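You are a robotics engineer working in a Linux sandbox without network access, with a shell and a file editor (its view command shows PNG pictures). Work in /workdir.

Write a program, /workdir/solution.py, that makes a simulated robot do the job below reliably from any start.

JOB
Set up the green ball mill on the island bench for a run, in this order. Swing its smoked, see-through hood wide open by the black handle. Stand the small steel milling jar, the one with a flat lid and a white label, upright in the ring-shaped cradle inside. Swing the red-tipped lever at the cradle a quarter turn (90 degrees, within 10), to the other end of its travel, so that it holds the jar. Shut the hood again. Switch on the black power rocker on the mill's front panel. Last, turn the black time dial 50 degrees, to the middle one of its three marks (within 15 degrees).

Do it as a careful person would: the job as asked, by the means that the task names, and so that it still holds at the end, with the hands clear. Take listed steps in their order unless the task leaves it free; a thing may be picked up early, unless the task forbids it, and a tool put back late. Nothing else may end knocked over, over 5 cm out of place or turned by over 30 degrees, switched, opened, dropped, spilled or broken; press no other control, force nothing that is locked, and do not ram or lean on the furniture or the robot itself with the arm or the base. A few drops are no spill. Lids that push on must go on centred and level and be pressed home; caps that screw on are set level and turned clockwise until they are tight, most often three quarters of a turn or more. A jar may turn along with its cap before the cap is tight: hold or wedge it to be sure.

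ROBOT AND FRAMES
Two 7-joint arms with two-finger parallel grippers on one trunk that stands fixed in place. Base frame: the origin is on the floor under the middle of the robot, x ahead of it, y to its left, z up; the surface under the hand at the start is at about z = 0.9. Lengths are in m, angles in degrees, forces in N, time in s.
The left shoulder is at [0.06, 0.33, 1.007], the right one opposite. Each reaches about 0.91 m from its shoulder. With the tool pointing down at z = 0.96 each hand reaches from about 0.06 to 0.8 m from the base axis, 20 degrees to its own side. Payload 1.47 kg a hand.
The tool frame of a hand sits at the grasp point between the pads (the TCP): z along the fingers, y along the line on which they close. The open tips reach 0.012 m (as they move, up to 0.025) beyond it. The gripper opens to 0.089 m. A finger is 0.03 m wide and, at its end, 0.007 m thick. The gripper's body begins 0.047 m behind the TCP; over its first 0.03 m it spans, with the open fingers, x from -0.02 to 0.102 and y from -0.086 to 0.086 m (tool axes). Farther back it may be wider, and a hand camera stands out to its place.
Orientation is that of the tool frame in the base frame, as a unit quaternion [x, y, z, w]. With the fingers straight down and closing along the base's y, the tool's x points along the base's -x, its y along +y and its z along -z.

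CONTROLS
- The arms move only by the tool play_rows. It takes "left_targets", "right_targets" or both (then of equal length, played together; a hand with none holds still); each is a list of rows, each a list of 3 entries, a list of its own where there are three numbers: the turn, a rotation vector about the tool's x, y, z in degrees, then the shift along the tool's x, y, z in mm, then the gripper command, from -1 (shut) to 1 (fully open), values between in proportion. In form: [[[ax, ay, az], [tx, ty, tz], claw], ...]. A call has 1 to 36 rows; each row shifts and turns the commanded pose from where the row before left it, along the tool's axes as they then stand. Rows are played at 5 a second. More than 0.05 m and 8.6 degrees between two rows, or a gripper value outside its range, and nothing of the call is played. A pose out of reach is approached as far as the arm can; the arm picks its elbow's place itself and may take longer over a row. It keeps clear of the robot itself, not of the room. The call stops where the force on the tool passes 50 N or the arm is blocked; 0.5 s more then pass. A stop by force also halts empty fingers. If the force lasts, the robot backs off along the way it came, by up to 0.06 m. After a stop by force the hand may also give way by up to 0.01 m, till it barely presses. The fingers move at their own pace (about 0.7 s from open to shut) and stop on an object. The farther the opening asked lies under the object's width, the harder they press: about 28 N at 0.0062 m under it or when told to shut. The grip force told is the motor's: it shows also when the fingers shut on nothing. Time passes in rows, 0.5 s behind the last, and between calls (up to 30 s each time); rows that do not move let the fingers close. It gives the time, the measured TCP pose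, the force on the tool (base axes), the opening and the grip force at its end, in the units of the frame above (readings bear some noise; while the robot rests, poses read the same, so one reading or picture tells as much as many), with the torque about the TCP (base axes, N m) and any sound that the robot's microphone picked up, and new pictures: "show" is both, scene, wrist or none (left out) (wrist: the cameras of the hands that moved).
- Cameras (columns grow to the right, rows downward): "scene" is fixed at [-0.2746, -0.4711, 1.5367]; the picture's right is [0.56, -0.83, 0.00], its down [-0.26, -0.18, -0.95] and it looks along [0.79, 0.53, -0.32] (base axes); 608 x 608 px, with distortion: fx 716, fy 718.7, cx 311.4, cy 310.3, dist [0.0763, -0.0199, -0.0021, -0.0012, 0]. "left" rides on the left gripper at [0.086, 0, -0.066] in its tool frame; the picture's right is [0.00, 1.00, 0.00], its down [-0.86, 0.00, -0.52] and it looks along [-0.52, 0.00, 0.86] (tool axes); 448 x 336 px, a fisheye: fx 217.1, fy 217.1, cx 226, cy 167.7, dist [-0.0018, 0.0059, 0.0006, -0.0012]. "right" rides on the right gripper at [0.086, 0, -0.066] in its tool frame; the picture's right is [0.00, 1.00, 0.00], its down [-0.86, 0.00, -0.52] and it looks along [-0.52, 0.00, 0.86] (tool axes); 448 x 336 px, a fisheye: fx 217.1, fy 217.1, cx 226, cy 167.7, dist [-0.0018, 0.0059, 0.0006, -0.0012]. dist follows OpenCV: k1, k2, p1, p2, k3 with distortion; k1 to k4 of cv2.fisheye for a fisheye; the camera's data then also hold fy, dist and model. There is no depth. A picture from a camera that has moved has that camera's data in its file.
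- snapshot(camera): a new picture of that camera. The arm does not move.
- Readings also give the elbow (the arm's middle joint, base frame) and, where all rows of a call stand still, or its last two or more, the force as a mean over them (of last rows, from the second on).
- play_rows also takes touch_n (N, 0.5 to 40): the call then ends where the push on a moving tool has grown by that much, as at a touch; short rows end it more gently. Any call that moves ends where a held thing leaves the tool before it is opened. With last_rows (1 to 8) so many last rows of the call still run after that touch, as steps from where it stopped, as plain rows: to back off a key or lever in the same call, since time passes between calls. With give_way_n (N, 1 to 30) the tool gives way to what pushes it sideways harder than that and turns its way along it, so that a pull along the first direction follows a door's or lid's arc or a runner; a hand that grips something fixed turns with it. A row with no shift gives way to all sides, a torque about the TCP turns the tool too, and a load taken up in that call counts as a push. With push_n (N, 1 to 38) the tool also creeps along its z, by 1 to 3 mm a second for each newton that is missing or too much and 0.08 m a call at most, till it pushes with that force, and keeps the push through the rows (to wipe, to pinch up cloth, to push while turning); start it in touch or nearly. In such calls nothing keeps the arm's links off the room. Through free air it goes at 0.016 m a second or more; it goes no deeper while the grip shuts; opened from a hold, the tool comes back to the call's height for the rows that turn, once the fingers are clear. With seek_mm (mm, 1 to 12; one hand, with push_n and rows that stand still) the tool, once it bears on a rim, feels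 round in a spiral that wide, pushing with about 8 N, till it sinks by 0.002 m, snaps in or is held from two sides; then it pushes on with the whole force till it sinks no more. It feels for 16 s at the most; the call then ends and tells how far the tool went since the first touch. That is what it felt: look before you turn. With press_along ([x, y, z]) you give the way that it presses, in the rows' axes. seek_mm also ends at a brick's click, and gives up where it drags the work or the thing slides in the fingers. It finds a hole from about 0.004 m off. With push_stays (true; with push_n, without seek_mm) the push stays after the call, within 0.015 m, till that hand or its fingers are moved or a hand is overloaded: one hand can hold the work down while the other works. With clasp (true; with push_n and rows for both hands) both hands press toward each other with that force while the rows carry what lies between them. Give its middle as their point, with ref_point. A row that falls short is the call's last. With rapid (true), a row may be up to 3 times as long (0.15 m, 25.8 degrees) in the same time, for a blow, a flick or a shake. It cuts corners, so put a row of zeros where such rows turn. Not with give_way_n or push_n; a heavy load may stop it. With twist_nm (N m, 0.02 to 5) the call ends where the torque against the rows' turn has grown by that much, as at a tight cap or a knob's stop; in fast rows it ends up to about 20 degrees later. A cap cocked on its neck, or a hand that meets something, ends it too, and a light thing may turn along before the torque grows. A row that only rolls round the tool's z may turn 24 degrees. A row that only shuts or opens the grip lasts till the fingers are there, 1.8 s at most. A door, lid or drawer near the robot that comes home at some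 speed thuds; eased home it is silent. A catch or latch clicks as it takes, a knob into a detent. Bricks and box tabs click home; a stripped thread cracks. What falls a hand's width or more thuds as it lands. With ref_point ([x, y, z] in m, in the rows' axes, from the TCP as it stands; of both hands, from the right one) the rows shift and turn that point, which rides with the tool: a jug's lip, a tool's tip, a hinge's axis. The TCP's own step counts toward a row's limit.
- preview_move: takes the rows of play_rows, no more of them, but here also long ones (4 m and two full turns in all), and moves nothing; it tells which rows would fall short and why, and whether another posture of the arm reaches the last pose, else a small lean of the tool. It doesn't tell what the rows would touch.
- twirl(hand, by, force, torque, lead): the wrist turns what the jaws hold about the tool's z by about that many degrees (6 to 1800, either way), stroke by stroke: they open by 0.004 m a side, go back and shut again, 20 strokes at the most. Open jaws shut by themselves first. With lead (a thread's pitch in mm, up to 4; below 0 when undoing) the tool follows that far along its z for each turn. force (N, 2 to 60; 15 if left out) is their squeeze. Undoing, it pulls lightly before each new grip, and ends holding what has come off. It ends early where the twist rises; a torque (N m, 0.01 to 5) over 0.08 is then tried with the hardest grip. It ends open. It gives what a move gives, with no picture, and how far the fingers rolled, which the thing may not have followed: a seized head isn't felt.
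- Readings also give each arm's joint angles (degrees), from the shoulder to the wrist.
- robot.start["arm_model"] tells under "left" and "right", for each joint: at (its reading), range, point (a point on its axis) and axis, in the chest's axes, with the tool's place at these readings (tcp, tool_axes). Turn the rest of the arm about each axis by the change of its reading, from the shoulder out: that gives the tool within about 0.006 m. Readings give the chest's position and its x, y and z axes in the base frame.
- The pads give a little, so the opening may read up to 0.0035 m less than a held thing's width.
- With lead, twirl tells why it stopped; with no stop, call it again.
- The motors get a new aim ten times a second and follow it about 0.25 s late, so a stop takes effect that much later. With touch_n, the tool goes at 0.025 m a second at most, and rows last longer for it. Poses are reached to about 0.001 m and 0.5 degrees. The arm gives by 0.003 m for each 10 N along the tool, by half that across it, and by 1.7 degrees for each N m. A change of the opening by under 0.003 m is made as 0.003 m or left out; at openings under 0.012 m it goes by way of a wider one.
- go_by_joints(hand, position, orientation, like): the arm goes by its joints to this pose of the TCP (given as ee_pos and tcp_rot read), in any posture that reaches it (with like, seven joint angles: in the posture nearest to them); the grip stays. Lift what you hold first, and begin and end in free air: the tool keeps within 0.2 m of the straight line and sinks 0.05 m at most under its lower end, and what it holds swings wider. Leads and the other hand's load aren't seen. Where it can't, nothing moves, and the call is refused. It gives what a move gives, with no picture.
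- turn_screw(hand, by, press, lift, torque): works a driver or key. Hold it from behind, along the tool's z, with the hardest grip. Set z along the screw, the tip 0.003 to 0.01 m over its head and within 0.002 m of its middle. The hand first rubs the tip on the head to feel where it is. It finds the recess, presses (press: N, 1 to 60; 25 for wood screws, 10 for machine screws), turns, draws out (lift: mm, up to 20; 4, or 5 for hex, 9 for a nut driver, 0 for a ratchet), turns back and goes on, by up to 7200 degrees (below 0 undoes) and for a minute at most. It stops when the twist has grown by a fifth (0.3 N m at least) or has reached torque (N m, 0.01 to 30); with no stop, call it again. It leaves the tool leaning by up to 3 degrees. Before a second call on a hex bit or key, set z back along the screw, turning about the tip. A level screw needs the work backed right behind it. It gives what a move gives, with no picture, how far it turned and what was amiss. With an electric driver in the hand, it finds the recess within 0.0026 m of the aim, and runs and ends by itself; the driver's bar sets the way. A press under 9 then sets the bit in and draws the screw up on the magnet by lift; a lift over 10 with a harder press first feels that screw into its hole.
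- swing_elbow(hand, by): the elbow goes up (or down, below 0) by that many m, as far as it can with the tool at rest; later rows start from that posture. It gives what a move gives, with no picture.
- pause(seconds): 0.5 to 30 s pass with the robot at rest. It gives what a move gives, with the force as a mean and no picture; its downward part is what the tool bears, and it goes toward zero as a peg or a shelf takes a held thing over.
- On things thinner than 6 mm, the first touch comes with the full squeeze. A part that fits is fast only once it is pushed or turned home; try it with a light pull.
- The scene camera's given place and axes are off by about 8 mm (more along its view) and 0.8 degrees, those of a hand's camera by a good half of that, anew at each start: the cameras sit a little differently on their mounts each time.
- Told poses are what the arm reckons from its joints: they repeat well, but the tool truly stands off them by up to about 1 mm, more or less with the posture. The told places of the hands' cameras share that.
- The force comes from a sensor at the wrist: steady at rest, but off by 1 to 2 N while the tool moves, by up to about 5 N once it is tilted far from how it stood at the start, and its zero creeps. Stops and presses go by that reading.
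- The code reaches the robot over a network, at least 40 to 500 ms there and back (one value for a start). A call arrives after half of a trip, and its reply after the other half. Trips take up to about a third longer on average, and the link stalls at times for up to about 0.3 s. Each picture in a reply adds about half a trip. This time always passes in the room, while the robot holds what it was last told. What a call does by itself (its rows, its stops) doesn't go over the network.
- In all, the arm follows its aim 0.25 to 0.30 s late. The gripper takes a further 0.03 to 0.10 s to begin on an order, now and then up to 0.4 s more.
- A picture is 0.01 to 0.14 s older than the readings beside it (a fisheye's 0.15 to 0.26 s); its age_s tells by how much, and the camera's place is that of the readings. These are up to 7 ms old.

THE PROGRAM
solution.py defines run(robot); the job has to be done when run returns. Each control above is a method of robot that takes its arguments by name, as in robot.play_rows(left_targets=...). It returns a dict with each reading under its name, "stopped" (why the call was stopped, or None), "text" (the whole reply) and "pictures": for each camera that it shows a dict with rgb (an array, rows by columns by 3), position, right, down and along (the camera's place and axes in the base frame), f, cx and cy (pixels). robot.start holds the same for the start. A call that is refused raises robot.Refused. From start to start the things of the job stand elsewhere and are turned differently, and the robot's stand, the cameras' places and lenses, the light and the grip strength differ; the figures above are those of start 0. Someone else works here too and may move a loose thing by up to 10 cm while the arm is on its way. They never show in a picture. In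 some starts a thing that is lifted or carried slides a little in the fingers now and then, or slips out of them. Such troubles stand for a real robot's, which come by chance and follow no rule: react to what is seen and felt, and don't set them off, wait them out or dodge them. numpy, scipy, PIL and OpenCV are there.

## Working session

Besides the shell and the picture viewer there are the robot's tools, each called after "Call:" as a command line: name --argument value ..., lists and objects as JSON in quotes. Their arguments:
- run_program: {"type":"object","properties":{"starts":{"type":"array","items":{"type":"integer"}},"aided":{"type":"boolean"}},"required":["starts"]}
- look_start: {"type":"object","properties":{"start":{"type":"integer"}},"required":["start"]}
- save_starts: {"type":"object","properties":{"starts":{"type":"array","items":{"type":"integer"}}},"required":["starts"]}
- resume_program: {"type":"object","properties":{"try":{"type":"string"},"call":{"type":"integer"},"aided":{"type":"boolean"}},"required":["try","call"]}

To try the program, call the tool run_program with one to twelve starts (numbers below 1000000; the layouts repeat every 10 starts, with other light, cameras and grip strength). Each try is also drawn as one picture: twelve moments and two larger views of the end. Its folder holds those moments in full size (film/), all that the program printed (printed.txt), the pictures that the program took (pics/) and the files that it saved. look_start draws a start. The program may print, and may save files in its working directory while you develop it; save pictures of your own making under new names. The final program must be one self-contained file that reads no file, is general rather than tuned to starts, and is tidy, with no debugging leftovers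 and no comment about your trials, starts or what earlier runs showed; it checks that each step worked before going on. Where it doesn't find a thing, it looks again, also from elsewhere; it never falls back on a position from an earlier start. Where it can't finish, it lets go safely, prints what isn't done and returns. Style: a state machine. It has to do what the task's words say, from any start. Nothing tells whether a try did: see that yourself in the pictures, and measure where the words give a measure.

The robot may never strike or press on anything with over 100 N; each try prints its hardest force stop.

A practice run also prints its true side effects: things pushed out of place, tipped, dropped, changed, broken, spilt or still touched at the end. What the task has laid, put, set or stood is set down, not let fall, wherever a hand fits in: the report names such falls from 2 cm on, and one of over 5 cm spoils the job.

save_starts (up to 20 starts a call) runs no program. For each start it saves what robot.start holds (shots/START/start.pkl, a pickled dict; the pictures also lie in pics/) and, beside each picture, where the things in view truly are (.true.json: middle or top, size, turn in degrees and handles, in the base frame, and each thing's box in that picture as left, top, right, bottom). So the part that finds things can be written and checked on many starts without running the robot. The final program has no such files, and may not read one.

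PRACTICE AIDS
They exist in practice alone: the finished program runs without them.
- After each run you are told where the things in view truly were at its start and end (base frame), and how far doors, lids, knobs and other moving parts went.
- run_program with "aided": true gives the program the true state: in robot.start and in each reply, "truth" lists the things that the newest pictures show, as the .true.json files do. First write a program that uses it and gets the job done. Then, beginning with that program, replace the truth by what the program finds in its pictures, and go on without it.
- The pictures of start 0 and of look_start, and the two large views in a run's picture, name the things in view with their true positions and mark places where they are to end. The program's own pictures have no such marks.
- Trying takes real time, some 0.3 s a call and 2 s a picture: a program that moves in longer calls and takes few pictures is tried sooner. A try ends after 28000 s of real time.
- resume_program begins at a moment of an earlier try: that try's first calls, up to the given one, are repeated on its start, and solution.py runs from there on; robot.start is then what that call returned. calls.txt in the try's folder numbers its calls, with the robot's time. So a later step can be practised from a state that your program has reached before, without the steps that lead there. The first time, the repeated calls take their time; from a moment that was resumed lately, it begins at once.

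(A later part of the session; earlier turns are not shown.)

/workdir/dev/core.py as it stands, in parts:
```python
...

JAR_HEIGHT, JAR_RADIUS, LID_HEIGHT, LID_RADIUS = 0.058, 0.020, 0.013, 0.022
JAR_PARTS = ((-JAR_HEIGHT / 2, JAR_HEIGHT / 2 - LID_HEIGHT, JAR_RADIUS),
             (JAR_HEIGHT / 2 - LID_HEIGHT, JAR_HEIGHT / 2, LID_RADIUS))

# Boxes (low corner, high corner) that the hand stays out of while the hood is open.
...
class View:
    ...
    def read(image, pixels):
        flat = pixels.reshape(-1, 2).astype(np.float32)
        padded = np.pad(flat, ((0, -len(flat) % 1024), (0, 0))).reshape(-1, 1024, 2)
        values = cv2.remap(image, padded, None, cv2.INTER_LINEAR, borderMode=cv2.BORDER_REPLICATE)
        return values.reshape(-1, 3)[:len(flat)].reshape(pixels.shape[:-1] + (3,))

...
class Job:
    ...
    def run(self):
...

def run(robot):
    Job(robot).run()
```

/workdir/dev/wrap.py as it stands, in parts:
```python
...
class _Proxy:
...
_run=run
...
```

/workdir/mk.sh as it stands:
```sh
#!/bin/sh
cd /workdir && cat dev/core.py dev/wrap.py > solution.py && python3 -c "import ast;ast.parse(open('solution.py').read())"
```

```bash
cd /workdir && sed -n 333,600p dev/core.py
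```

```text
def lever_angle(view):
    """The lever's angle by its red tip, or None if no red shows."""
    angles = np.arange(-30, 121, 1.0)
    arm = np.outer(np.linspace(0.040, 0.054, 8), -X)
    colour = view.colour(np.array([LEVER_PIVOT + arm @ rot(Z, -angle).T for angle in angles]))
    red = ramp(colour[..., 0] - colour[..., 1], 0.3, 0.6).mean(1)
    return np.average(angles, weights=red) if red.sum() > 8 else None


def empty_cradle(view):
    """The middle of the cradle's floor, or None unless its open ring is seen."""
    middle = CRADLE.copy()
    for reach in (6, 3, 2):
        ring = circle(middle + CRADLE_DEPTH * Z, CRADLE_RADIUS, X, Y, 48)
        pixels, normal, found = view.edges(ring, reach, True)
        if found.sum() < 24:
            return None
        fit = least_squares(lambda s: dot(view.project(ring.points + (*s, 0)) - pixels, normal)[found],
                            np.zeros(2), loss="soft_l1", f_scale=0.5, x_scale=0.001)
        middle[:2] += fit.x
    return middle if np.sum(np.abs(fit.fun) < 1.2) > 28 else None


def display_lit(view):
    """Whether there is writing on the display, as there is while the power is on."""
    spots = grid(np.linspace(-0.05, 0.05, 80), np.linspace(-0.006, 0.010, 14))
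    values = view.brightness(on_panel(spots[:, 0], spots[:, 1], 0.004))
    return np.mean(values < np.percentile(values, 75) - 0.25) > 0.04


def pointer_angle(view):
    """The angle of the dial's white line, clockwise from the middle mark, or None."""
    steps = np.arange(-0.0115, 0.0116, 0.0004)
    right, up = np.meshgrid(steps, steps)
    values = view.brightness(on_panel(DIAL_RIGHT + right, up, DIAL_HEIGHT))
    on_knob = np.hypot(right, up) < 0.0115
    dark, bright = np.median(values[on_knob]), values[np.hypot(right, up) < 0.008].max()
    if bright - dark < 0.4:
        return None
    labels = cv2.connectedComponents((on_knob & (values > (dark + bright) / 2)).astype(np.uint8))[1]
    line = np.column_stack([right.ravel(), up.ravel()])[(labels == labels[values == bright][0]).ravel()]
    direction = np.linalg.eigh(np.cov(line.T))[1][:, 1]
    return np.degrees(np.arctan2(*direction * np.sign(direction @ line.mean(0))))


def bench_colour(views):
    """The bench's usual colour in front of the mill, as this camera renders it."""
    spots = grid(np.linspace(BENCH_EDGE_X + 0.02, MILL_FOOT_X - 0.04, 8), np.linspace(-0.2, 0.3, 40), [BENCH_Z])
    return np.median(np.vstack([view.colour(spots)[view.sees(spots)] for view in views]), axis=0)


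# ---------------------------------------------------------------- seeing the jar

def hits_jar(jar, eye, points):
    """Whether the sight lines through the points meet the jar."""
    rays, start = unit(points - eye), eye - jar.middle
    rate = rays @ jar.axis
    rate = np.where(np.abs(rate) < 1e-6, 1e-6, rate)
    flat_rays, flat_start = rays - np.outer(rate, jar.axis), start - (start @ jar.axis) * jar.axis
    nearest = -(flat_rays @ flat_start) / (dot(flat_rays, flat_rays) + 1e-12)
    hit = np.zeros(len(points), bool)
    for low, high, radius in JAR_PARTS:
        ends = (vec(low, high)[:, None] - start @ jar.axis) / rate
        closest = flat_start + np.clip(nearest, ends.min(0), ends.max(0))[:, None] * flat_rays
        hit |= np.linalg.norm(closest, axis=1) < radius
    return hit


def jar_outline(jar, eye):
    """The jar's silhouette as seen from the eye."""
    offset = eye - jar.middle
    side = unit(np.cross(jar.axis, offset))
    front = np.cross(side, jar.axis)
    pieces = []
    for low, high, radius in JAR_PARTS:
        ends = jar.middle + low * jar.axis, jar.middle + high * jar.axis
        pieces += [circle(end, radius, side, front, 36) for end in ends]
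        lean = radius / (offset @ front + 1e-9)
        for sign in (-1, 1) if lean < 1 else ():
            radial = lean * front + sign * np.sqrt(1 - lean ** 2) * side
            pieces.append(segment(ends[0] + radius * radial, ends[1] + radius * radial, radial,
                                  int((high - low) / 0.004)))
    points, tangents, _ = joined(pieces)
    across = unit(np.cross(tangents, points - eye))
    left, right = (hits_jar(jar, eye, points + sign * 2e-4 * across) for sign in (1, -1))
    return picked(Outline(points, tangents, np.where(left[:, None], -across, across)), left != right)


def steel_share(colour, bench):
    """How much a colour is that of bare steel: the bench's hue, and not far darker."""
    relative = colour - bench
    level = relative.mean(-1)
    tint = np.linalg.norm(relative - level[..., None], axis=-1)
    return ramp(tint, 0.17, 0.09) * ramp(level, -1.45, -1.1), level


def standing_out(view, points, outward, bench):
    """For points of a supposed silhouette: is there steel inside and something else outside?"""
    steel_inside, level_inside = steel_share(view.colour(points - 0.0035 * outward), bench)
    steel_outside, level_outside = steel_share(view.colour(points + 0.0035 * outward), bench)
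    return steel_inside * np.maximum(1 - steel_outside, ramp(level_outside - level_inside, 0.03, 0.16))


def match_jar(view, middles, axis, bench):
    """How well a jar along this axis matches at each of many places, and how much of it is in sight."""
    sight = unit(middles - view.eye)[:, None]
    side = unit(np.cross(axis, sight))
    depth, lengthwise = np.cross(side, axis), np.cross(sight, side)
    lengthwise *= np.sign(lengthwise @ axis)[..., None]
    squash = dot(depth, lengthwise)[..., None]
    angles = np.linspace(0, np.pi, 9)[:, None]
    radius = (JAR_RADIUS + LID_RADIUS) / 2
    points, outward = [], []
    for sign in (-1, 1):
        rim = np.cos(angles) * side + sign * np.sign(squash) * np.sin(angles) * depth
        points += [sign * JAR_HEIGHT / 2 * axis + radius * rim,
                   np.outer((-0.015, 0, 0.015), axis) + sign * radius * side]
        outward += [unit(np.cos(angles) * np.abs(squash) * side + sign * np.sin(angles) * lengthwise),
                    np.repeat(sign * side, 3, axis=1)]
    points, outward = middles[:, None] + np.concatenate(points, 1), np.concatenate(outward, 1)
    seen = view.sees(points) & ~behind_mill(view.eye, points)
    return (standing_out(view, points, outward, bench) * seen).mean(1), seen.mean(1)


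def behind_mill(eye, points):
    """Whether the mill's body lies between the eye and the points."""
    normals = np.array([PANEL_OUT, Y, -Y, Z, X])
    limits = vec(PANEL_MIDDLE @ PANEL_OUT, MILL_HALF_WIDTH, MILL_HALF_WIDTH, DECK_Z - 0.003, 0.02)
    rates = (points - eye) @ normals.T + 1e-12
    crossings = (limits - normals @ eye) / rates
    return np.where(rates < 0, crossings, 0).max(-1) < np.where(rates > 0, crossings, 1).min(-1).clip(max=1)


def resting(place, axis):
    """A jar that stands or lies on the bench or the deck at this place."""
    rise = JAR_HEIGHT / 2 if abs(axis[2]) > 0.7 else (JAR_RADIUS + LID_RADIUS) / 2
    return Jar(vec(place[0], place[1], support_under(place) + rise), axis)


def search_jar(views, bench):
    """The best-matching rough poses of a standing or lying jar on the bench or the deck."""
    places = grid(np.arange(BENCH_EDGE_X - 0.03, -0.02, 0.004), np.arange(-0.45, 0.62, 0.004), [0.0])
    under_mill = (places[:, 0] > MILL_FOOT_X - 0.012) & (np.abs(places[:, 1]) < MILL_HALF_WIDTH + 0.012)
    places = places[~under_mill | over_deck(places)]
    places[:, 2] = np.where(over_deck(places), DECK_Z, BENCH_Z)
    for view in views:
        core = places + 0.025 * Z
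        steel, level = steel_share(view.colour(core), bench)
        places = places[(steel > 0.5) | ~view.sees(core) | behind_mill(view.eye, core)]
    places = places[views[-1].sees(places + 0.025 * Z) & ~behind_mill(views[-1].eye, places + 0.025 * Z)]
    found = []
    for axis in [Z] + [rot(Z, heading) @ X for heading in range(0, 180, 20)] if len(places) else []:
        middles = places + (resting(places[0], axis).middle[2] - places[0, 2]) * Z
        match, seen = np.sum([match_jar(view, middles, axis, bench) for view in views], axis=0)
        scores = match / (seen + 0.3)
        found.append((scores.max(), Jar(middles[scores.argmax()], axis)))
    return [jar for score, jar in sorted(found, key=lambda item: -item[0])[:3] if score > 0.3]


def fit_jar(views, jar, bench, freedom=(0.02, 0.02, 1e-4)):
    """Shift the jar (and turn a lying one) till its silhouette fits the views.

    Gives the jar and, for each view, the share of its silhouette that agrees.
    """
    start, values = jar, np.zeros(4)
    spread = np.r_[freedom, 30]

    def moved(points, by):
        return (points - start.middle) @ rot(Z, by[3]).T + start.middle + by[:3]

    for reach in (0.006, 0.004, 0.002, 0.002):
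        sightings = []
        for view in views:
            outline = jar_outline(jar, view.eye)
            outline = picked(outline, view.sees(outline.points) & ~behind_mill(view.eye, outline.points))
            size = np.linalg.norm(jar.middle - view.eye) / view.focal[0]
            if len(outline.points) >= 12:
                at_start = (outline.points - jar.middle) @ rot(Z, values[3]) + start.middle
                sightings.append((view, at_start, size, outline, *view.edges(outline, max(reach / size, 2), False)))

        def misses(trial):
            return [dot(view.project(moved(points, trial)) - pixels, normal) * size / 0.001
                    for view, points, size, _, pixels, normal, _ in sightings]

        def residuals(trial):
            miss = np.concatenate([[]] + [m[s[-1]] for m, s in zip(misses(trial), sightings)])
            return np.r_[miss / (1 + (miss / (300 * reach)) ** 2) ** 0.375, trial / spread]

        values = least_squares(residuals, values, x_scale=(0.001, 0.001, 0.001, 1)).x
        jar = Jar(start.middle + values[:3], rot(Z, values[3]) @ start.axis)
    shares = dict.fromkeys(views, 0.0)
    for miss, (view, _, _, outline, _, _, found) in zip(misses(values), sightings):
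        steel = steel_share(view.colour(outline.points - 0.0035 * outline.outward), bench)[0]
        shares[view] = np.mean(found * steel * ramp(np.abs(miss), 2.2, 0.7))
    return jar, list(shares.values())


def find_jar(views, bench):
    """The jar that best explains the views, or None if none does."""
    fits = [fit_jar(views, Jar(jar.middle, sign * jar.axis), bench)
            for jar in search_jar(views, bench) for sign in (1, -1)]
    jar, shares = max(fits, key=lambda fit: np.sum(fit[1]), default=(None, [0]))
    return jar if shares[-1] > 0.55 else None


# ---------------------------------------------------------------- arms

class Setback(Exception):
    """A step did not go as it should."""


class Arm:
    """One arm with its gripper and camera. Poses are in the frame that it is given."""

    def __init__(self, robot, side):
        self.robot, self.side, self.reading = robot, side, robot.start
        self.frame, self.mount = np.zeros(4), np.zeros(6)
        self.opening = self.width

    def told(self, name):
        return self.reading[f"{self.side}_{name}"]

    @property
    def base_pose(self):
        return Pose(vec(*self.told("ee_pos")), Rotation.from_quat(self.told("tcp_rot")).as_matrix())

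    @property
    def pose(self):
        return in_frame(self.frame, self.base_pose)

    @property
    def width(self):
        return self.told("width")

    def holds(self, width, within=0.004):
        return self.opening == 0 and abs(self.width - width) < within

    def legs(self, way, step, turn):
        """The way cut into rows, each with the pose at which it ends."""
        claw = float(np.clip(2 * self.opening / FULL_OPENING - 1, -1, 1))
        (position, axes), legs = self.pose, []
        for goal in way:
            shift, twist = goal.position - position, turn_between(axes, goal.axes)
            count = max(1, int(np.ceil(max(np.linalg.norm(shift) / step, np.linalg.norm(twist) / turn))))
            for _ in range(count):
                row = [(twist / count).tolist(), (1000 * shift @ axes / count).tolist(), claw]
                position = position + shift / count
                axes = axes @ Rotation.from_rotvec(twist / count, degrees=True).as_matrix()
                legs.append((row, Pose(position, axes)))
        return legs + [([[0, 0, 0], [0, 0, 0], claw], Pose(position, axes))]

    def play(self, rows, **options):
        self.reading = self.robot.play_rows(**{f"{self.side}_targets": rows}, **options)
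        return self.reading["stopped"]

    def reaches(self, *way):
        rows = [row for row, _ in self.legs(way, step=0.2, turn=40)]
        return "fall short" not in self.robot.preview_move(**{f"{self.side}_targets": rows})["text"]

    def move(self, *way, opening=None, step=0.04, turn=8.0, touch=None):
        """Go through the poses. With touch, end where the push grows by that much, and tell if it did."""
        self.opening = self.opening if opening is None else opening
        legs = self.legs(way, step, turn)
        for first in range(0, len(legs), 36):
            rows, poses = zip(*legs[first:first + 36])
            stopped = self.play(list(rows), **({"touch_n": touch} if touch else {}))
            if stopped and touch:
                return True
```

```bash
cd /workdir && python3 - <<'E'
s=open('dev/core.py').read()
s=s.replace("""JAR_HEIGHT, JAR_RADIUS, LID_HEIGHT, LID_RADIUS = 0.058, 0.020, 0.013, 0.022
JAR_PARTS = ((-JAR_HEIGHT / 2, JAR_HEIGHT / 2 - LID_HEIGHT, JAR_RADIUS),
             (JAR_HEIGHT / 2 - LID_HEIGHT, JAR_HEIGHT / 2, LID_RADIUS))
""","""JAR_HEIGHT, JAR_RADIUS, LID_RADIUS = 0.058, 0.020, 0.022
JAR_PARTS = ((-0.028, 0.0155, 0.019), (0.0155, 0.0285, 0.021))  # body and lid as they show: from, to, radius
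""")
open('dev/core.py','w').write(s)
w=open('dev/wrap.py').read()
w=w.replace("""def run(robot):
    p=_Proxy(robot); t0=_tm.process_time()
    try: _run(p)
    except Exception: print(_tb.format_exc()); raise
    finally:
        _pk.dump(p.log,open('log.pkl','wb')); print('cpu',round(_tm.process_time()-t0,1))""","""def run(robot):
    import io as _io, contextlib as _cl
    p=_Proxy(robot); t0=_tm.process_time(); buf=_io.StringIO()
    try:
        with _cl.redirect_stdout(buf): _run(p)
    except Exception: print(_tb.format_exc()); raise
    finally:
        _pk.dump(p.log,open('log.pkl','wb')); open('dev.txt','w').write(buf.getvalue())
        L=buf.getvalue().splitlines()
        for l in [l for l in L if l.startswith(('Could','Not done','Setback','The '))][-6:]: print(l[:200])
        print('calls',p.n,'cpu',round(_tm.process_time()-t0,1))""")
open('dev/wrap.py','w').write(w)
E
./mk.sh; grep -n LID_HEIGHT dev/core.py; cat shots/0/pics/*right*.true.json 2>/dev/null | head -c 1500; ls shots/0 shots/0/pics
```

```text
{"time_s": 0.0, "things": [{"name": "mill hood", "centre": [0.612, -0.09, 1.103], "handles": [[0.473, -0.09, 1.1]], "moves": "turns", "axis": [0.0, 1.0, 0.0], "pivot": [0.722, -0.09, 1.04], "now": -0.0, "shut_open": [0.0, 80.0], "box": [254, 204, 434, 314]}, {"name": "milling jar", "centre": [0.424, 0.217, 0.929], "size": [0.044, 0.044, 0.058], "yaw": -30.0, "tilt": 0, "foot_top_z": [0.9, 0.958], "box": [416, 146, 438, 169]}, {"name": "ball mill power switch", "centre": [0.456, 0.01, 0.987], "handles": [[0.447, 0.01, 0.978]], "moves": "turns", "axis": [0.0, 1.0, 0.0], "pivot": [0.458, 0.01, 0.986], "now": -7.0, "shut_open": [-7.0, 7.0], "box": [378, 173, 390, 187]}, {"name": "ball mill time dial", "centre": [0.45, -0.2, 0.984], "handles": [[0.448, -0.2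, 0.985]], "moves": "turns", "axis": [0.86, 0.0, -0.51], "pivot": [0.459, -0.2, 0.978], "now": -0.0, "shut_open": [0.0, 100.0], "box": [290, 170, 306, 186]}, {"name": "pellet press pump handle", "centre": [0.519, 0.27, 1.182], "handles": [[0.465, 0.27, 1.233]], "moves": "turns", "axis": [0.0, -1.0, 0.0], "pivot": [0.675, 0.27, 1.035], "now": -0.0, "shut_open": [0.0, 30.0], "box": [421, 228, 469, 267]}, {"name": "ball mill start button", "centre": [0.458, -0.262, 0.986], "handles": [[0.455, -0.262, 0.988]], "moves": "slides", "axis": [0.86, 0.0, -0.51], "now": -0.0, "shut_open": [0.0, 0.003], "box": [261, 178, 271, 188]}, {"name": "pellet press release valve", "centre": [0.456, 0.35, 0.957], "handles": [[0.453, 0.35, 0.969]], "moshots/0:
pics
start.pkl

shots/0/pics:
000_left.json
000_left.png
000_left.true.json
000_right.json
000_right.png
000_right.true.json
000_scene.json
000_scene.png
000_scene.true.json
```

Call:
run_program --starts '[20,21,22,24,25,26,28,29]' --aided true

```text
start 20: the program ran to its end; ended at 172 s after 90 calls; force stops 0; side effects: none; picture: runs/008_start20/film.png
truly, at the start (base frame, m): mill hood middle [0.612, -0.09, 1.103], turned to -0.0 degrees (shut 0.0, open 80.0); milling jar middle [0.424, 0.217, 0.929], turned -30.0 degrees; ball mill power switch middle [0.456, 0.01, 0.987], turned to -7.0 degrees (shut -7.0, open 7.0); ball mill time dial middle [0.45, -0.2, 0.984], turned to -0.0 degrees (shut 0.0, open 100.0); pellet press pump handle middle [0.519, 0.27, 1.182], turned to -0.0 degrees (shut 0.0, open 30.0); ball mill start button middle [0.458, -0.262, 0.986], slid to -0.0 (shut 0.0, open 0.003); pellet press release valve middle [0.456, 0.35, 0.957], turned to 90.0 degrees (shut 0.0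, open 90.0); powder vial middle [0.393, -0.33, 0.93], turned -90.0 degrees; stirring rod middle [0.34, 0.35, 0.903], turned -88.0 degrees; pellet press ram middle [0.6, 0.41, 1.016], slid to -0.0 (shut 0.0, open 0.012); micro spatula middle [0.36, -0.174, 0.901], turned -84.0 degrees; pellet die middle [0.37, 0.6, 0.935], turned -90.0 degrees; lab balance tare button middle [0.476, -0.63, 0.961], slid to -0.0 (shut 0.0, open 0.002); balance pan middle [0.596, -0.57, 0.993], turned -90.0 degrees
truly, at the end (base frame, m): mill hood middle [0.612, -0.09, 1.103], turned to -0.0 degrees (shut 0.0, open 80.0); ball mill power switch middle [0.456, 0.01, 0.988], turned to 7.0 degrees (shut -7.0, open 7.0); ball mill time dial middle [0.45, -0.2, 0.984], turned to 51.1 degrees (shut 0.0, open 100.0); ball mill start button middle [0.458, -0.262, 0.986], slid to -0.0 (shut 0.0, open 0.003); micro spatula middle [0.36, -0.174, 0.901], turned -84.0 degrees; powder vial middle [0.393, -0.33, 0.93], turned -90.0 degrees; lab balance tare button middle [0.476, -0.63, 0.961], slid to -0.0 (shut 0.0, open 0.002); lab balance side door middle [0.595, -0.671, 1.092], slid to 0.0 (shut 0.0, open 0.108)
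truly, parts that move: mill hood turns from 0 (shut) to 80 (open) degrees: -0 at the start, -0 to 80 on the way, -0 at the end; ball mill power switch turns from -7 (shut) to 7 (open) degrees: -7 at the start, -7 to 7 on the way, 7 at the end; ball mill time dial turns from 0 (shut) to 100 (open) degrees: -0 at the start, -0 to 51.1 on the way, 51.1 at the end; pellet press pump handle turns from 0 (shut) to 30 (open) degrees: -0 at the start, -0 to -0 on the way, -0 at the end; ball mill start button slides from 0 (shut) to 3 (open) mm: -0 at the start, -0 to -0 on the way, -0 at the end; pellet press release valve turns from 0 (shut) to 90 (open) degrees: 90 at the start, 90 to 90 on the way, 90 at the end; pellet press ram slides from 0 (shut) to 12 (open) mm: -0 at the start, -0 to -0 on the way, -0 at the end; lab balance tare button slides from 0 (shut) to 2 (open) mm: -0 at the start, -0 to -0 on the way, -0 at the end
calls 90 cpu 4.5

start 21: the program ran to its end; ended at 167 s after 90 calls; force stops 0; side effects: none; picture: runs/008_start21/film.png
truly, at the start (base frame, m): mill hood middle [0.612, -0.14, 1.103], turned to -0.0 degrees (shut 0.0, open 80.0); milling jar middle [0.413, 0.159, 0.929], turned 89.0 degrees; ball mill power switch middle [0.456, -0.04, 0.987], turned to -7.0 degrees (shut -7.0, open 7.0); ball mill time dial middle [0.45, -0.25, 0.984], turned to -0.0 degrees (shut 0.0, open 100.0); pellet press pump handle middle [0.519, 0.22, 1.182], turned to -0.0 degrees (shut 0.0, open 30.0); pellet press release valve middle [0.456, 0.3, 0.957], turned to 90.0 degrees (shut 0.0, open 90.0); stirring rod middle [0.34, 0.3, 0.903], turned -88.0 degrees; pellet press ram middle [0.6, 0.36, 1.016], slid to -0.0 (shut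 0.0, open 0.012); pellet die middle [0.37, 0.55, 0.935], turned -90.0 degrees; polished weld mount middle [0.36, 0.64, 0.909], turned -90.0 degrees
truly, at the end (base frame, m): mill hood middle [0.612, -0.14, 1.103], turned to -0.0 degrees (shut 0.0, open 80.0); ball mill power switch middle [0.456, -0.04, 0.988], turned to 7.0 degrees (shut -7.0, open 7.0); ball mill time dial middle [0.45, -0.25, 0.984], turned to 50.6 degrees (shut 0.0, open 100.0); ball mill start button middle [0.458, -0.312, 0.986], slid to -0.0 (shut 0.0, open 0.003); micro spatula middle [0.36, -0.224, 0.901], turned -84.0 degrees; powder vial middle [0.36, -0.488, 0.93], turned -90.0 degrees; lab balance tare button middle [0.476, -0.68, 0.961], slid to -0.0 (shut 0.0, open 0.002)
truly, parts that move: mill hood turns from 0 (shut) to 80 (open) degrees: -0 at the start, -0 to 80 on the way, -0 at the end; ball mill power switch turns from -7 (shut) to 7 (open) degrees: -7 at the start, -7 to 7 on the way, 7 at the end; ball mill time dial turns from 0 (shut) to 100 (open) degrees: -0 at the start, -0 to 50.6 on the way, 50.6 at the end; pellet press pump handle turns from 0 (shut) to 30 (open) degrees: -0 at the start, -0 to -0 on the way, -0 at the end; pellet press release valve turns from 0 (shut) to 90 (open) degrees: 90 at the start, 90 to 90 on the way, 90 at the end; pellet press ram slides from 0 (shut) to 12 (open) mm: -0 at the start, -0 to -0 on the way, -0 at the end; ball mill start button slides from 0 (shut) to 3 (open) mm: -0 at the start, -0 to -0 on the way, -0 at the end; mill jar clamp turns from 0 (shut) to 90 (open) degrees: 0 at the start, 0 to 90 on the way, 90 at the end
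calls 90 cpu 4.5

start 22: the program ran to its end; ended at 190 s after 102 calls; force stops 0; side effects: none; picture: runs/008_start22/film.png
truly, at the start (base frame, m): mill hood middle [0.562, -0.09, 1.103], turned to -0.0 degrees (shut 0.0, open 80.0); milling jar middle [0.333, 0.063, 0.929], turned 78.0 degrees; ball mill power switch middle [0.406, 0.01, 0.987], turned to -7.0 degrees (shut -7.0, open 7.0); ball mill time dial middle [0.4, -0.2, 0.984], turned to 0.0 degrees (shut 0.0, open 100.0); pellet press pump handle middle [0.469, 0.27, 1.182], turned to -0.0 degrees (shut 0.0, open 30.0); pellet press release valve middle [0.406, 0.35, 0.957], turned to 90.0 degrees (shut 0.0, open 90.0); pellet press ram middle [0.55, 0.41, 1.016], slid to -0.0 (shut 0.0, open 0.012); stirring rod middle [0.29, 0.35, 0.903], turned -88.0 degrees; pellet die middle [0.32, 0.6, 0.935], turned -90.0 degrees; ball mill start button middle [0.408, -0.262, 0.986], slid to -0.0 (shut 0.0, open 0.003)
truly, at the end (base frame, m): mill hood middle [0.562, -0.09, 1.103], turned to -0.0 degrees (shut 0.0, open 80.0); ball mill power switch middle [0.406, 0.01, 0.988], turned to 7.0 degrees (shut -7.0, open 7.0); ball mill time dial middle [0.4, -0.2, 0.984], turned to 51.8 degrees (shut 0.0, open 100.0); ball mill start button middle [0.408, -0.262, 0.986], slid to -0.0 (shut 0.0, open 0.003); micro spatula middle [0.31, -0.174, 0.901], turned -84.0 degrees; powder vial middle [0.31, -0.402, 0.93], turned -90.0 degrees; lab balance side door middle [0.546, -0.671, 1.092], slid to 0.0 (shut 0.0, open 0.108); lab balance tare button middle [0.427, -0.63, 0.961], slid to -0.0 (shut 0.0, open 0.002); balance pan middle [0.547, -0.57, 0.993], turned -90.0 degrees
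truly, parts that move: mill hood turns from 0 (shut) to 80 (open) degrees: -0 at the start, -0 to 80 on the way, -0 at the end; ball mill power switch turns from -7 (shut) to 7 (open) degrees: -7 at the start, -7 to 7 on the way, 7 at the end; ball mill time dial turns from 0 (shut) to 100 (open) degrees: 0 at the start, 0 to 51.8 on the way, 51.8 at the end; pellet press pump handle turns from 0 (shut) to 30 (open) degrees: -0 at the start, -0 to -0 on the way, -0 at the end; pellet press release valve turns from 0 (shut) to 90 (open) degrees: 90 at the start, 90 to 90 on the way, 90 at the end; pellet press ram slides from 0 (shut) to 12 (open) mm: -0 at the start, -0 to -0 on the way, -0 at the end; ball mill start button slides from 0 (shut) to 3 (open) mm: -0 at the start, -0 to -0 on the way, -0 at the end; mill jar clamp turns from 0 (shut) to 90 (open) degrees: 0 at the start, 0 to 90 on the way, 90 at the end
calls 102 cpu 6.9

start 24: the program ran to its end; ended at 187 s after 102 calls; force stops 1, the hardest at 50 N; side effects: none; picture: runs/008_start24/film.png
truly, at the start (base frame, m): mill hood middle [0.662, -0.09, 1.103], turned to -0.0 degrees (shut 0.0, open 80.0); milling jar middle [0.398, 0.058, 0.929], turned 178.0 degrees; ball mill power switch middle [0.506, 0.01, 0.987], turned to -7.0 degrees (shut -7.0, open 7.0); ball mill time dial middle [0.5, -0.2, 0.984], turned to 0.0 degrees (shut 0.0, open 100.0); pellet press pump handle middle [0.569, 0.27, 1.182], turned to -0.0 degrees (shut 0.0, open 30.0); pellet press release valve middle [0.506, 0.35, 0.957], turned to 90.0 degrees (shut 0.0, open 90.0); ball mill start button middle [0.508, -0.262, 0.986], slid to -0.0 (shut 0.0, open 0.003); pellet press ram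 middle [0.65, 0.41, 1.016], slid to -0.0 (shut 0.0, open 0.012); stirring rod middle [0.39, 0.35, 0.903], turned -88.0 degrees; powder vial middle [0.41, -0.467, 0.93], turned -90.0 degrees; micro spatula middle [0.41, -0.174, 0.901], turned -84.0 degrees; pellet die middle [0.42, 0.6, 0.935], turned -90.0 degrees; lab balance tare button middle [0.526, -0.63, 0.961], slid to -0.0 (shut 0.0, open 0.002)
truly, at the end (base frame, m): mill hood middle [0.662, -0.09, 1.103], turned to -0.0 degrees (shut 0.0, open 80.0); ball mill power switch middle [0.506, 0.01, 0.988], turned to 7.0 degrees (shut -7.0, open 7.0); ball mill time dial middle [0.5, -0.2, 0.984], turned to 51.1 degrees (shut 0.0, open 100.0); ball mill start button middle [0.508, -0.262, 0.986], slid to -0.0 (shut 0.0, open 0.003); micro spatula middle [0.41, -0.174, 0.901], turned -84.0 degrees; powder vial middle [0.41, -0.467, 0.93], turned -90.0 degrees
truly, parts that move: mill hood turns from 0 (shut) to 80 (open) degrees: -0 at the start, -0 to 80 on the way, -0 at the end; ball mill power switch turns from -7 (shut) to 7 (open) degrees: -7 at the start, -7 to 7 on the way, 7 at the end; ball mill time dial turns from 0 (shut) to 100 (open) degrees: 0 at the start, 0 to 51.1 on the way, 51.1 at the end; pellet press pump handle turns from 0 (shut) to 30 (open) degrees: -0 at the start, -0 to -0 on the way, -0 at the end; pellet press release valve turns from 0 (shut) to 90 (open) degrees: 90 at the start, 90 to 90 on the way, 90 at the end; ball mill start button slides from 0 (shut) to 3 (open) mm: -0 at the start, -0 to -0 on the way, -0 at the end; pellet press ram slides from 0 (shut) to 12 (open) mm: -0 at the start, -0 to -0 on the way, -0 at the end; lab balance tare button slides from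 0 (shut) to 2 (open) mm: -0 at the start, -0 to -0 on the way, -0 at the end
calls 102 cpu 7.4

start 25: the program ran to its end; ended at 167 s after 90 calls; force stops 0; side effects: none; picture: runs/008_start25/film.png
truly, at the start (base frame, m): mill hood middle [0.612, -0.09, 1.103], turned to -0.0 degrees (shut 0.0, open 80.0); milling jar middle [0.418, 0.268, 0.929], turned -31.0 degrees; ball mill power switch middle [0.456, 0.01, 0.987], turned to -7.0 degrees (shut -7.0, open 7.0); ball mill time dial middle [0.45, -0.2, 0.984], turned to -0.0 degrees (shut 0.0, open 100.0); pellet press pump handle middle [0.519, 0.27, 1.182], turned to -0.0 degrees (shut 0.0, open 30.0); ball mill start button middle [0.458, -0.262, 0.986], slid to -0.0 (shut 0.0, open 0.003); pellet press release valve middle [0.456, 0.35, 0.957], turned to 90.0 degrees (shut 0.0, open 90.0); powder vial middle [0.36, -0.396, 0.93], turned -90.0 degrees; stirring rod middle [0.34, 0.35, 0.903], turned -88.0 degrees; pellet press ram middle [0.6, 0.41, 1.016], slid to -0.0 (shut 0.0, open 0.012); micro spatula middle [0.36, -0.174, 0.901], turned -84.0 degrees; pellet die middle [0.37, 0.6, 0.935], turned -90.0 degrees; lab balance tare button middle [0.476, -0.63, 0.961], slid to -0.0 (shut 0.0, open 0.002); balance pan middle [0.596, -0.57, 0.993], turned -90.0 degrees
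truly, at the end (base frame, m): mill hood middle [0.612, -0.09, 1.103], turned to -0.0 degrees (shut 0.0, open 80.0); ball mill power switch middle [0.456, 0.01, 0.988], turned to 7.0 degrees (shut -7.0, open 7.0); ball mill time dial middle [0.45, -0.2, 0.984], turned to 50.7 degrees (shut 0.0, open 100.0); ball mill start button middle [0.458, -0.262, 0.986], slid to -0.0 (shut 0.0, open 0.003); micro spatula middle [0.36, -0.174, 0.901], turned -84.0 degrees; powder vial middle [0.36, -0.396, 0.93], turned -90.0 degrees; lab balance tare button middle [0.476, -0.63, 0.961], slid to -0.0 (shut 0.0, open 0.002); lab balance side door middle [0.595, -0.671, 1.092], slid to 0.0 (shut 0.0, open 0.108)
truly, parts that move: mill hood turns from 0 (shut) to 80 (open) degrees: -0 at the start, -0 to 80 on the way, -0 at the end; ball mill power switch turns from -7 (shut) to 7 (open) degrees: -7 at the start, -7 to 7 on the way, 7 at the end; ball mill time dial turns from 0 (shut) to 100 (open) degrees: -0 at the start, -0 to 50.7 on the way, 50.7 at the end; pellet press pump handle turns from 0 (shut) to 30 (open) degrees: -0 at the start, -0 to -0 on the way, -0 at the end; ball mill start button slides from 0 (shut) to 3 (open) mm: -0 at the start, -0 to -0 on the way, -0 at the end; pellet press release valve turns from 0 (shut) to 90 (open) degrees: 90 at the start, 90 to 90 on the way, 90 at the end; pellet press ram slides from 0 (shut) to 12 (open) mm: -0 at the start, -0 to -0 on the way, -0 at the end; lab balance tare button slides from 0 (shut) to 2 (open) mm: -0 at the start, -0 to -0 on the way, -0 at the end
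calls 90 cpu 4.4

start 26: the program ran to its end; ended at 178 s after 90 calls; force stops 0; side effects: none; picture: runs/008_start26/film.png
truly, at the start (base frame, m): mill hood middle [0.662, -0.09, 1.103], turned to -0.0 degrees (shut 0.0, open 80.0); milling jar middle [0.446, 0.237, 0.929], turned -58.0 degrees; ball mill power switch middle [0.506, 0.01, 0.987], turned to -7.0 degrees (shut -7.0, open 7.0); ball mill time dial middle [0.5, -0.2, 0.984], turned to -0.0 degrees (shut 0.0, open 100.0); pellet press pump handle middle [0.569, 0.27, 1.182], turned to -0.0 degrees (shut 0.0, open 30.0); pellet press release valve middle [0.506, 0.35, 0.957], turned to 90.0 degrees (shut 0.0, open 90.0); powder vial middle [0.365, -0.33, 0.93], turned -90.0 degrees; ball mill start button middle [0.508, -0.262, 0.986], slid to -0.0 (shut 0.0, open 0.003); pellet press ram middle [0.65, 0.41, 1.016], slid to -0.0 (shut 0.0, open 0.012); stirring rod middle [0.39, 0.35, 0.903], turned -88.0 degrees; micro spatula middle [0.41, -0.174, 0.901], turned -84.0 degrees; pellet die middle [0.42, 0.6, 0.935], turned -90.0 degrees; lab balance tare button middle [0.526, -0.63, 0.961], slid to -0.0 (shut 0.0, open 0.002)
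truly, at the end (base frame, m): mill hood middle [0.662, -0.09, 1.103], turned to -0.0 degrees (shut 0.0, open 80.0); ball mill power switch middle [0.506, 0.01, 0.988], turned to 7.0 degrees (shut -7.0, open 7.0); ball mill time dial middle [0.5, -0.2, 0.984], turned to 51.2 degrees (shut 0.0, open 100.0); ball mill start button middle [0.508, -0.262, 0.986], slid to -0.0 (shut 0.0, open 0.003); micro spatula middle [0.41, -0.174, 0.901], turned -84.0 degrees; powder vial middle [0.365, -0.33, 0.93], turned -90.0 degrees
truly, parts that move: mill hood turns from 0 (shut) to 80 (open) degrees: -0 at the start, -0 to 80 on the way, -0 at the end; ball mill power switch turns from -7 (shut) to 7 (open) degrees: -7 at the start, -7 to 7 on the way, 7 at the end; ball mill time dial turns from 0 (shut) to 100 (open) degrees: -0 at the start, -0 to 51.2 on the way, 51.2 at the end; pellet press pump handle turns from 0 (shut) to 30 (open) degrees: -0 at the start, -0 to -0 on the way, -0 at the end; pellet press release valve turns from 0 (shut) to 90 (open) degrees: 90 at the start, 90 to 90 on the way, 90 at the end; ball mill start button slides from 0 (shut) to 3 (open) mm: -0 at the start, -0 to -0 on the way, -0 at the end; pellet press ram slides from 0 (shut) to 12 (open) mm: -0 at the start, -0 to -0 on the way, -0 at the end; lab balance tare button slides from 0 (shut) to 2 (open) mm: -0 at the start, -0 to -0 on the way, -0 at the end
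calls 90 cpu 4.5

start 28: the program ran to its end; ended at 69 s after 37 calls; force stops 0; side effects: none; picture: runs/008_start28/film.png
truly, at the start (base frame, m): mill hood middle [0.662, -0.09, 1.103], turned to -0.0 degrees (shut 0.0, open 80.0); milling jar middle [0.455, -0.117, 0.929], turned -95.0 degrees; ball mill power switch middle [0.506, 0.01, 0.987], turned to -7.0 degrees (shut -7.0, open 7.0); ball mill time dial middle [0.5, -0.2, 0.984], turned to 0.0 degrees (shut 0.0, open 100.0); pellet press pump handle middle [0.569, 0.27, 1.182], turned to -0.0 degrees (shut 0.0, open 30.0); pellet press release valve middle [0.506, 0.35, 0.957], turned to 90.0 degrees (shut 0.0, open 90.0); ball mill start button middle [0.508, -0.262, 0.986], slid to -0.0 (shut 0.0, open 0.003); pellet press ram middle [0.65, 0.41, 1.016], slid to -0.0 (shut 0.0, open 0.012); stirring rod middle [0.39, 0.35, 0.903], turned -88.0 degrees; powder vial middle [0.41, -0.504, 0.93], turned -90.0 degrees; micro spatula middle [0.41, -0.174, 0.901], turned -84.0 degrees; pellet die middle [0.42, 0.6, 0.935], turned -90.0 degrees; lab balance tare button middle [0.526, -0.63, 0.961], slid to -0.0 (shut 0.0, open 0.002)
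truly, at the end (base frame, m): mill hood middle [0.815, -0.09, 1.159], turned to 80.0 degrees (shut 0.0, open 80.0); milling jar middle [0.455, -0.117, 0.929], turned -95.0 degrees; mill cradle top [0.65, -0.09, 1.044], turned -90.0 degrees; mill jar clamp middle [0.626, -0.14, 1.111], turned to 0.0 degrees (shut 0.0, open 90.0); ball mill power switch middle [0.506, 0.01, 0.987], turned to -7.0 degrees (shut -7.0, open 7.0); ball mill time dial middle [0.5, -0.2, 0.984], turned to 0.0 degrees (shut 0.0, open 100.0); pellet press pump handle middle [0.569, 0.27, 1.182], turned to -0.0 degrees (shut 0.0, open 30.0); pellet press release valve middle [0.506, 0.35, 0.957], turned to 90.0 degrees (shut 0.0, open 90.0); mill arm middle [0.658, -0.098, 1.052], slid to 0.0 (shut -0.008, open 0.008); stirring rod middle [0.39, 0.35, 0.903], turned -88.0 degrees; micro spatula middle [0.41, -0.174, 0.901], turned -84.0 degrees; pellet press ram middle [0.65, 0.41, 1.016], slid to -0.0 (shut 0.0, open 0.012); ball mill start button middle [0.508, -0.262, 0.986], slid to -0.0 (shut 0.0, open 0.003)
truly, parts that move: mill hood turns from 0 (shut) to 80 (open) degrees: -0 at the start, -0 to 80 on the way, 80 at the end; ball mill power switch turns from -7 (shut) to 7 (open) degrees: -7 at the start, -7 to -7 on the way, -7 at the end; ball mill time dial turns from 0 (shut) to 100 (open) degrees: 0 at the start, 0 to 0 on the way, 0 at the end; pellet press pump handle turns from 0 (shut) to 30 (open) degrees: -0 at the start, -0 to -0 on the way, -0 at the end; pellet press release valve turns from 0 (shut) to 90 (open) degrees: 90 at the start, 90 to 90 on the way, 90 at the end; ball mill start button slides from 0 (shut) to 3 (open) mm: -0 at the start, -0 to -0 on the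 way, -0 at the end; pellet press ram slides from 0 (shut) to 12 (open) mm: -0 at the start, -0 to -0 on the way, -0 at the end; lab balance tare button slides from 0 (shut) to 2 (open) mm: -0 at the start, -0 to -0 on the way, -0 at the end
Could not pick up the jar: the jar is not upright
calls 37 cpu 3.9

start 29: the program ran to its end; ended at 157 s after 90 calls; force stops 0; side effects: none; picture: runs/008_start29/film.png
truly, at the start (base frame, m): mill hood middle [0.612, -0.09, 1.103], turned to -0.0 degrees (shut 0.0, open 80.0); milling jar middle [0.394, 0.199, 0.929], turned 40.0 degrees; ball mill power switch middle [0.456, 0.01, 0.987], turned to -7.0 degrees (shut -7.0, open 7.0); ball mill time dial middle [0.45, -0.2, 0.984], turned to 0.0 degrees (shut 0.0, open 100.0); pellet press pump handle middle [0.519, 0.27, 1.182], turned to -0.0 degrees (shut 0.0, open 30.0); ball mill start button middle [0.458, -0.262, 0.986], slid to -0.0 (shut 0.0, open 0.003); pellet press release valve middle [0.456, 0.35, 0.957], turned to 90.0 degrees (shut 0.0, open 90.0); powder vial middle [0.36, -0.365, 0.93], turned -90.0 degrees; stirring rod middle [0.34, 0.35, 0.903], turned -88.0 degrees; pellet press ram middle [0.6, 0.41, 1.016], slid to -0.0 (shut 0.0, open 0.012); micro spatula middle [0.36, -0.174, 0.901], turned -84.0 degrees; pellet die middle [0.37, 0.6, 0.935], turned -90.0 degrees; lab balance tare button middle [0.476, -0.63, 0.961], slid to -0.0 (shut 0.0, open 0.002); balance pan middle [0.596, -0.57, 0.993], turned -90.0 degrees
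truly, at the end (base frame, m): mill hood middle [0.612, -0.09, 1.103], turned to -0.0 degrees (shut 0.0, open 80.0); ball mill power switch middle [0.456, 0.01, 0.988], turned to 7.0 degrees (shut -7.0, open 7.0); ball mill time dial middle [0.45, -0.2, 0.984], turned to 50.5 degrees (shut 0.0, open 100.0); ball mill start button middle [0.458, -0.262, 0.986], slid to -0.0 (shut 0.0, open 0.003); micro spatula middle [0.36, -0.174, 0.901], turned -84.0 degrees; powder vial middle [0.36, -0.365, 0.93], turned -90.0 degrees; lab balance tare button middle [0.476, -0.63, 0.961], slid to -0.0 (shut 0.0, open 0.002); lab balance side door middle [0.595, -0.671, 1.092], slid to 0.0 (shut 0.0, open 0.108)
truly, parts that move: mill hood turns from 0 (shut) to 80 (open) degrees: -0 at the start, -0 to 80 on the way, -0 at the end; ball mill power switch turns from -7 (shut) to 7 (open) degrees: -7 at the start, -7 to 7 on the way, 7 at the end; ball mill time dial turns from 0 (shut) to 100 (open) degrees: 0 at the start, 0 to 50.5 on the way, 50.5 at the end; pellet press pump handle turns from 0 (shut) to 30 (open) degrees: -0 at the start, -0 to -0 on the way, -0 at the end; ball mill start button slides from 0 (shut) to 3 (open) mm: -0 at the start, -0 to -0 on the way, -0 at the end; pellet press release valve turns from 0 (shut) to 90 (open) degrees: 90 at the start, 90 to 90 on the way, 90 at the end; pellet press ram slides from 0 (shut) to 12 (open) mm: -0 at the start, -0 to -0 on the way, -0 at the end; lab balance tare button slides from 0 (shut) to 2 (open) mm: -0 at the start, -0 to -0 on the way, -0 at the end
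calls 90 cpu 4.3
```

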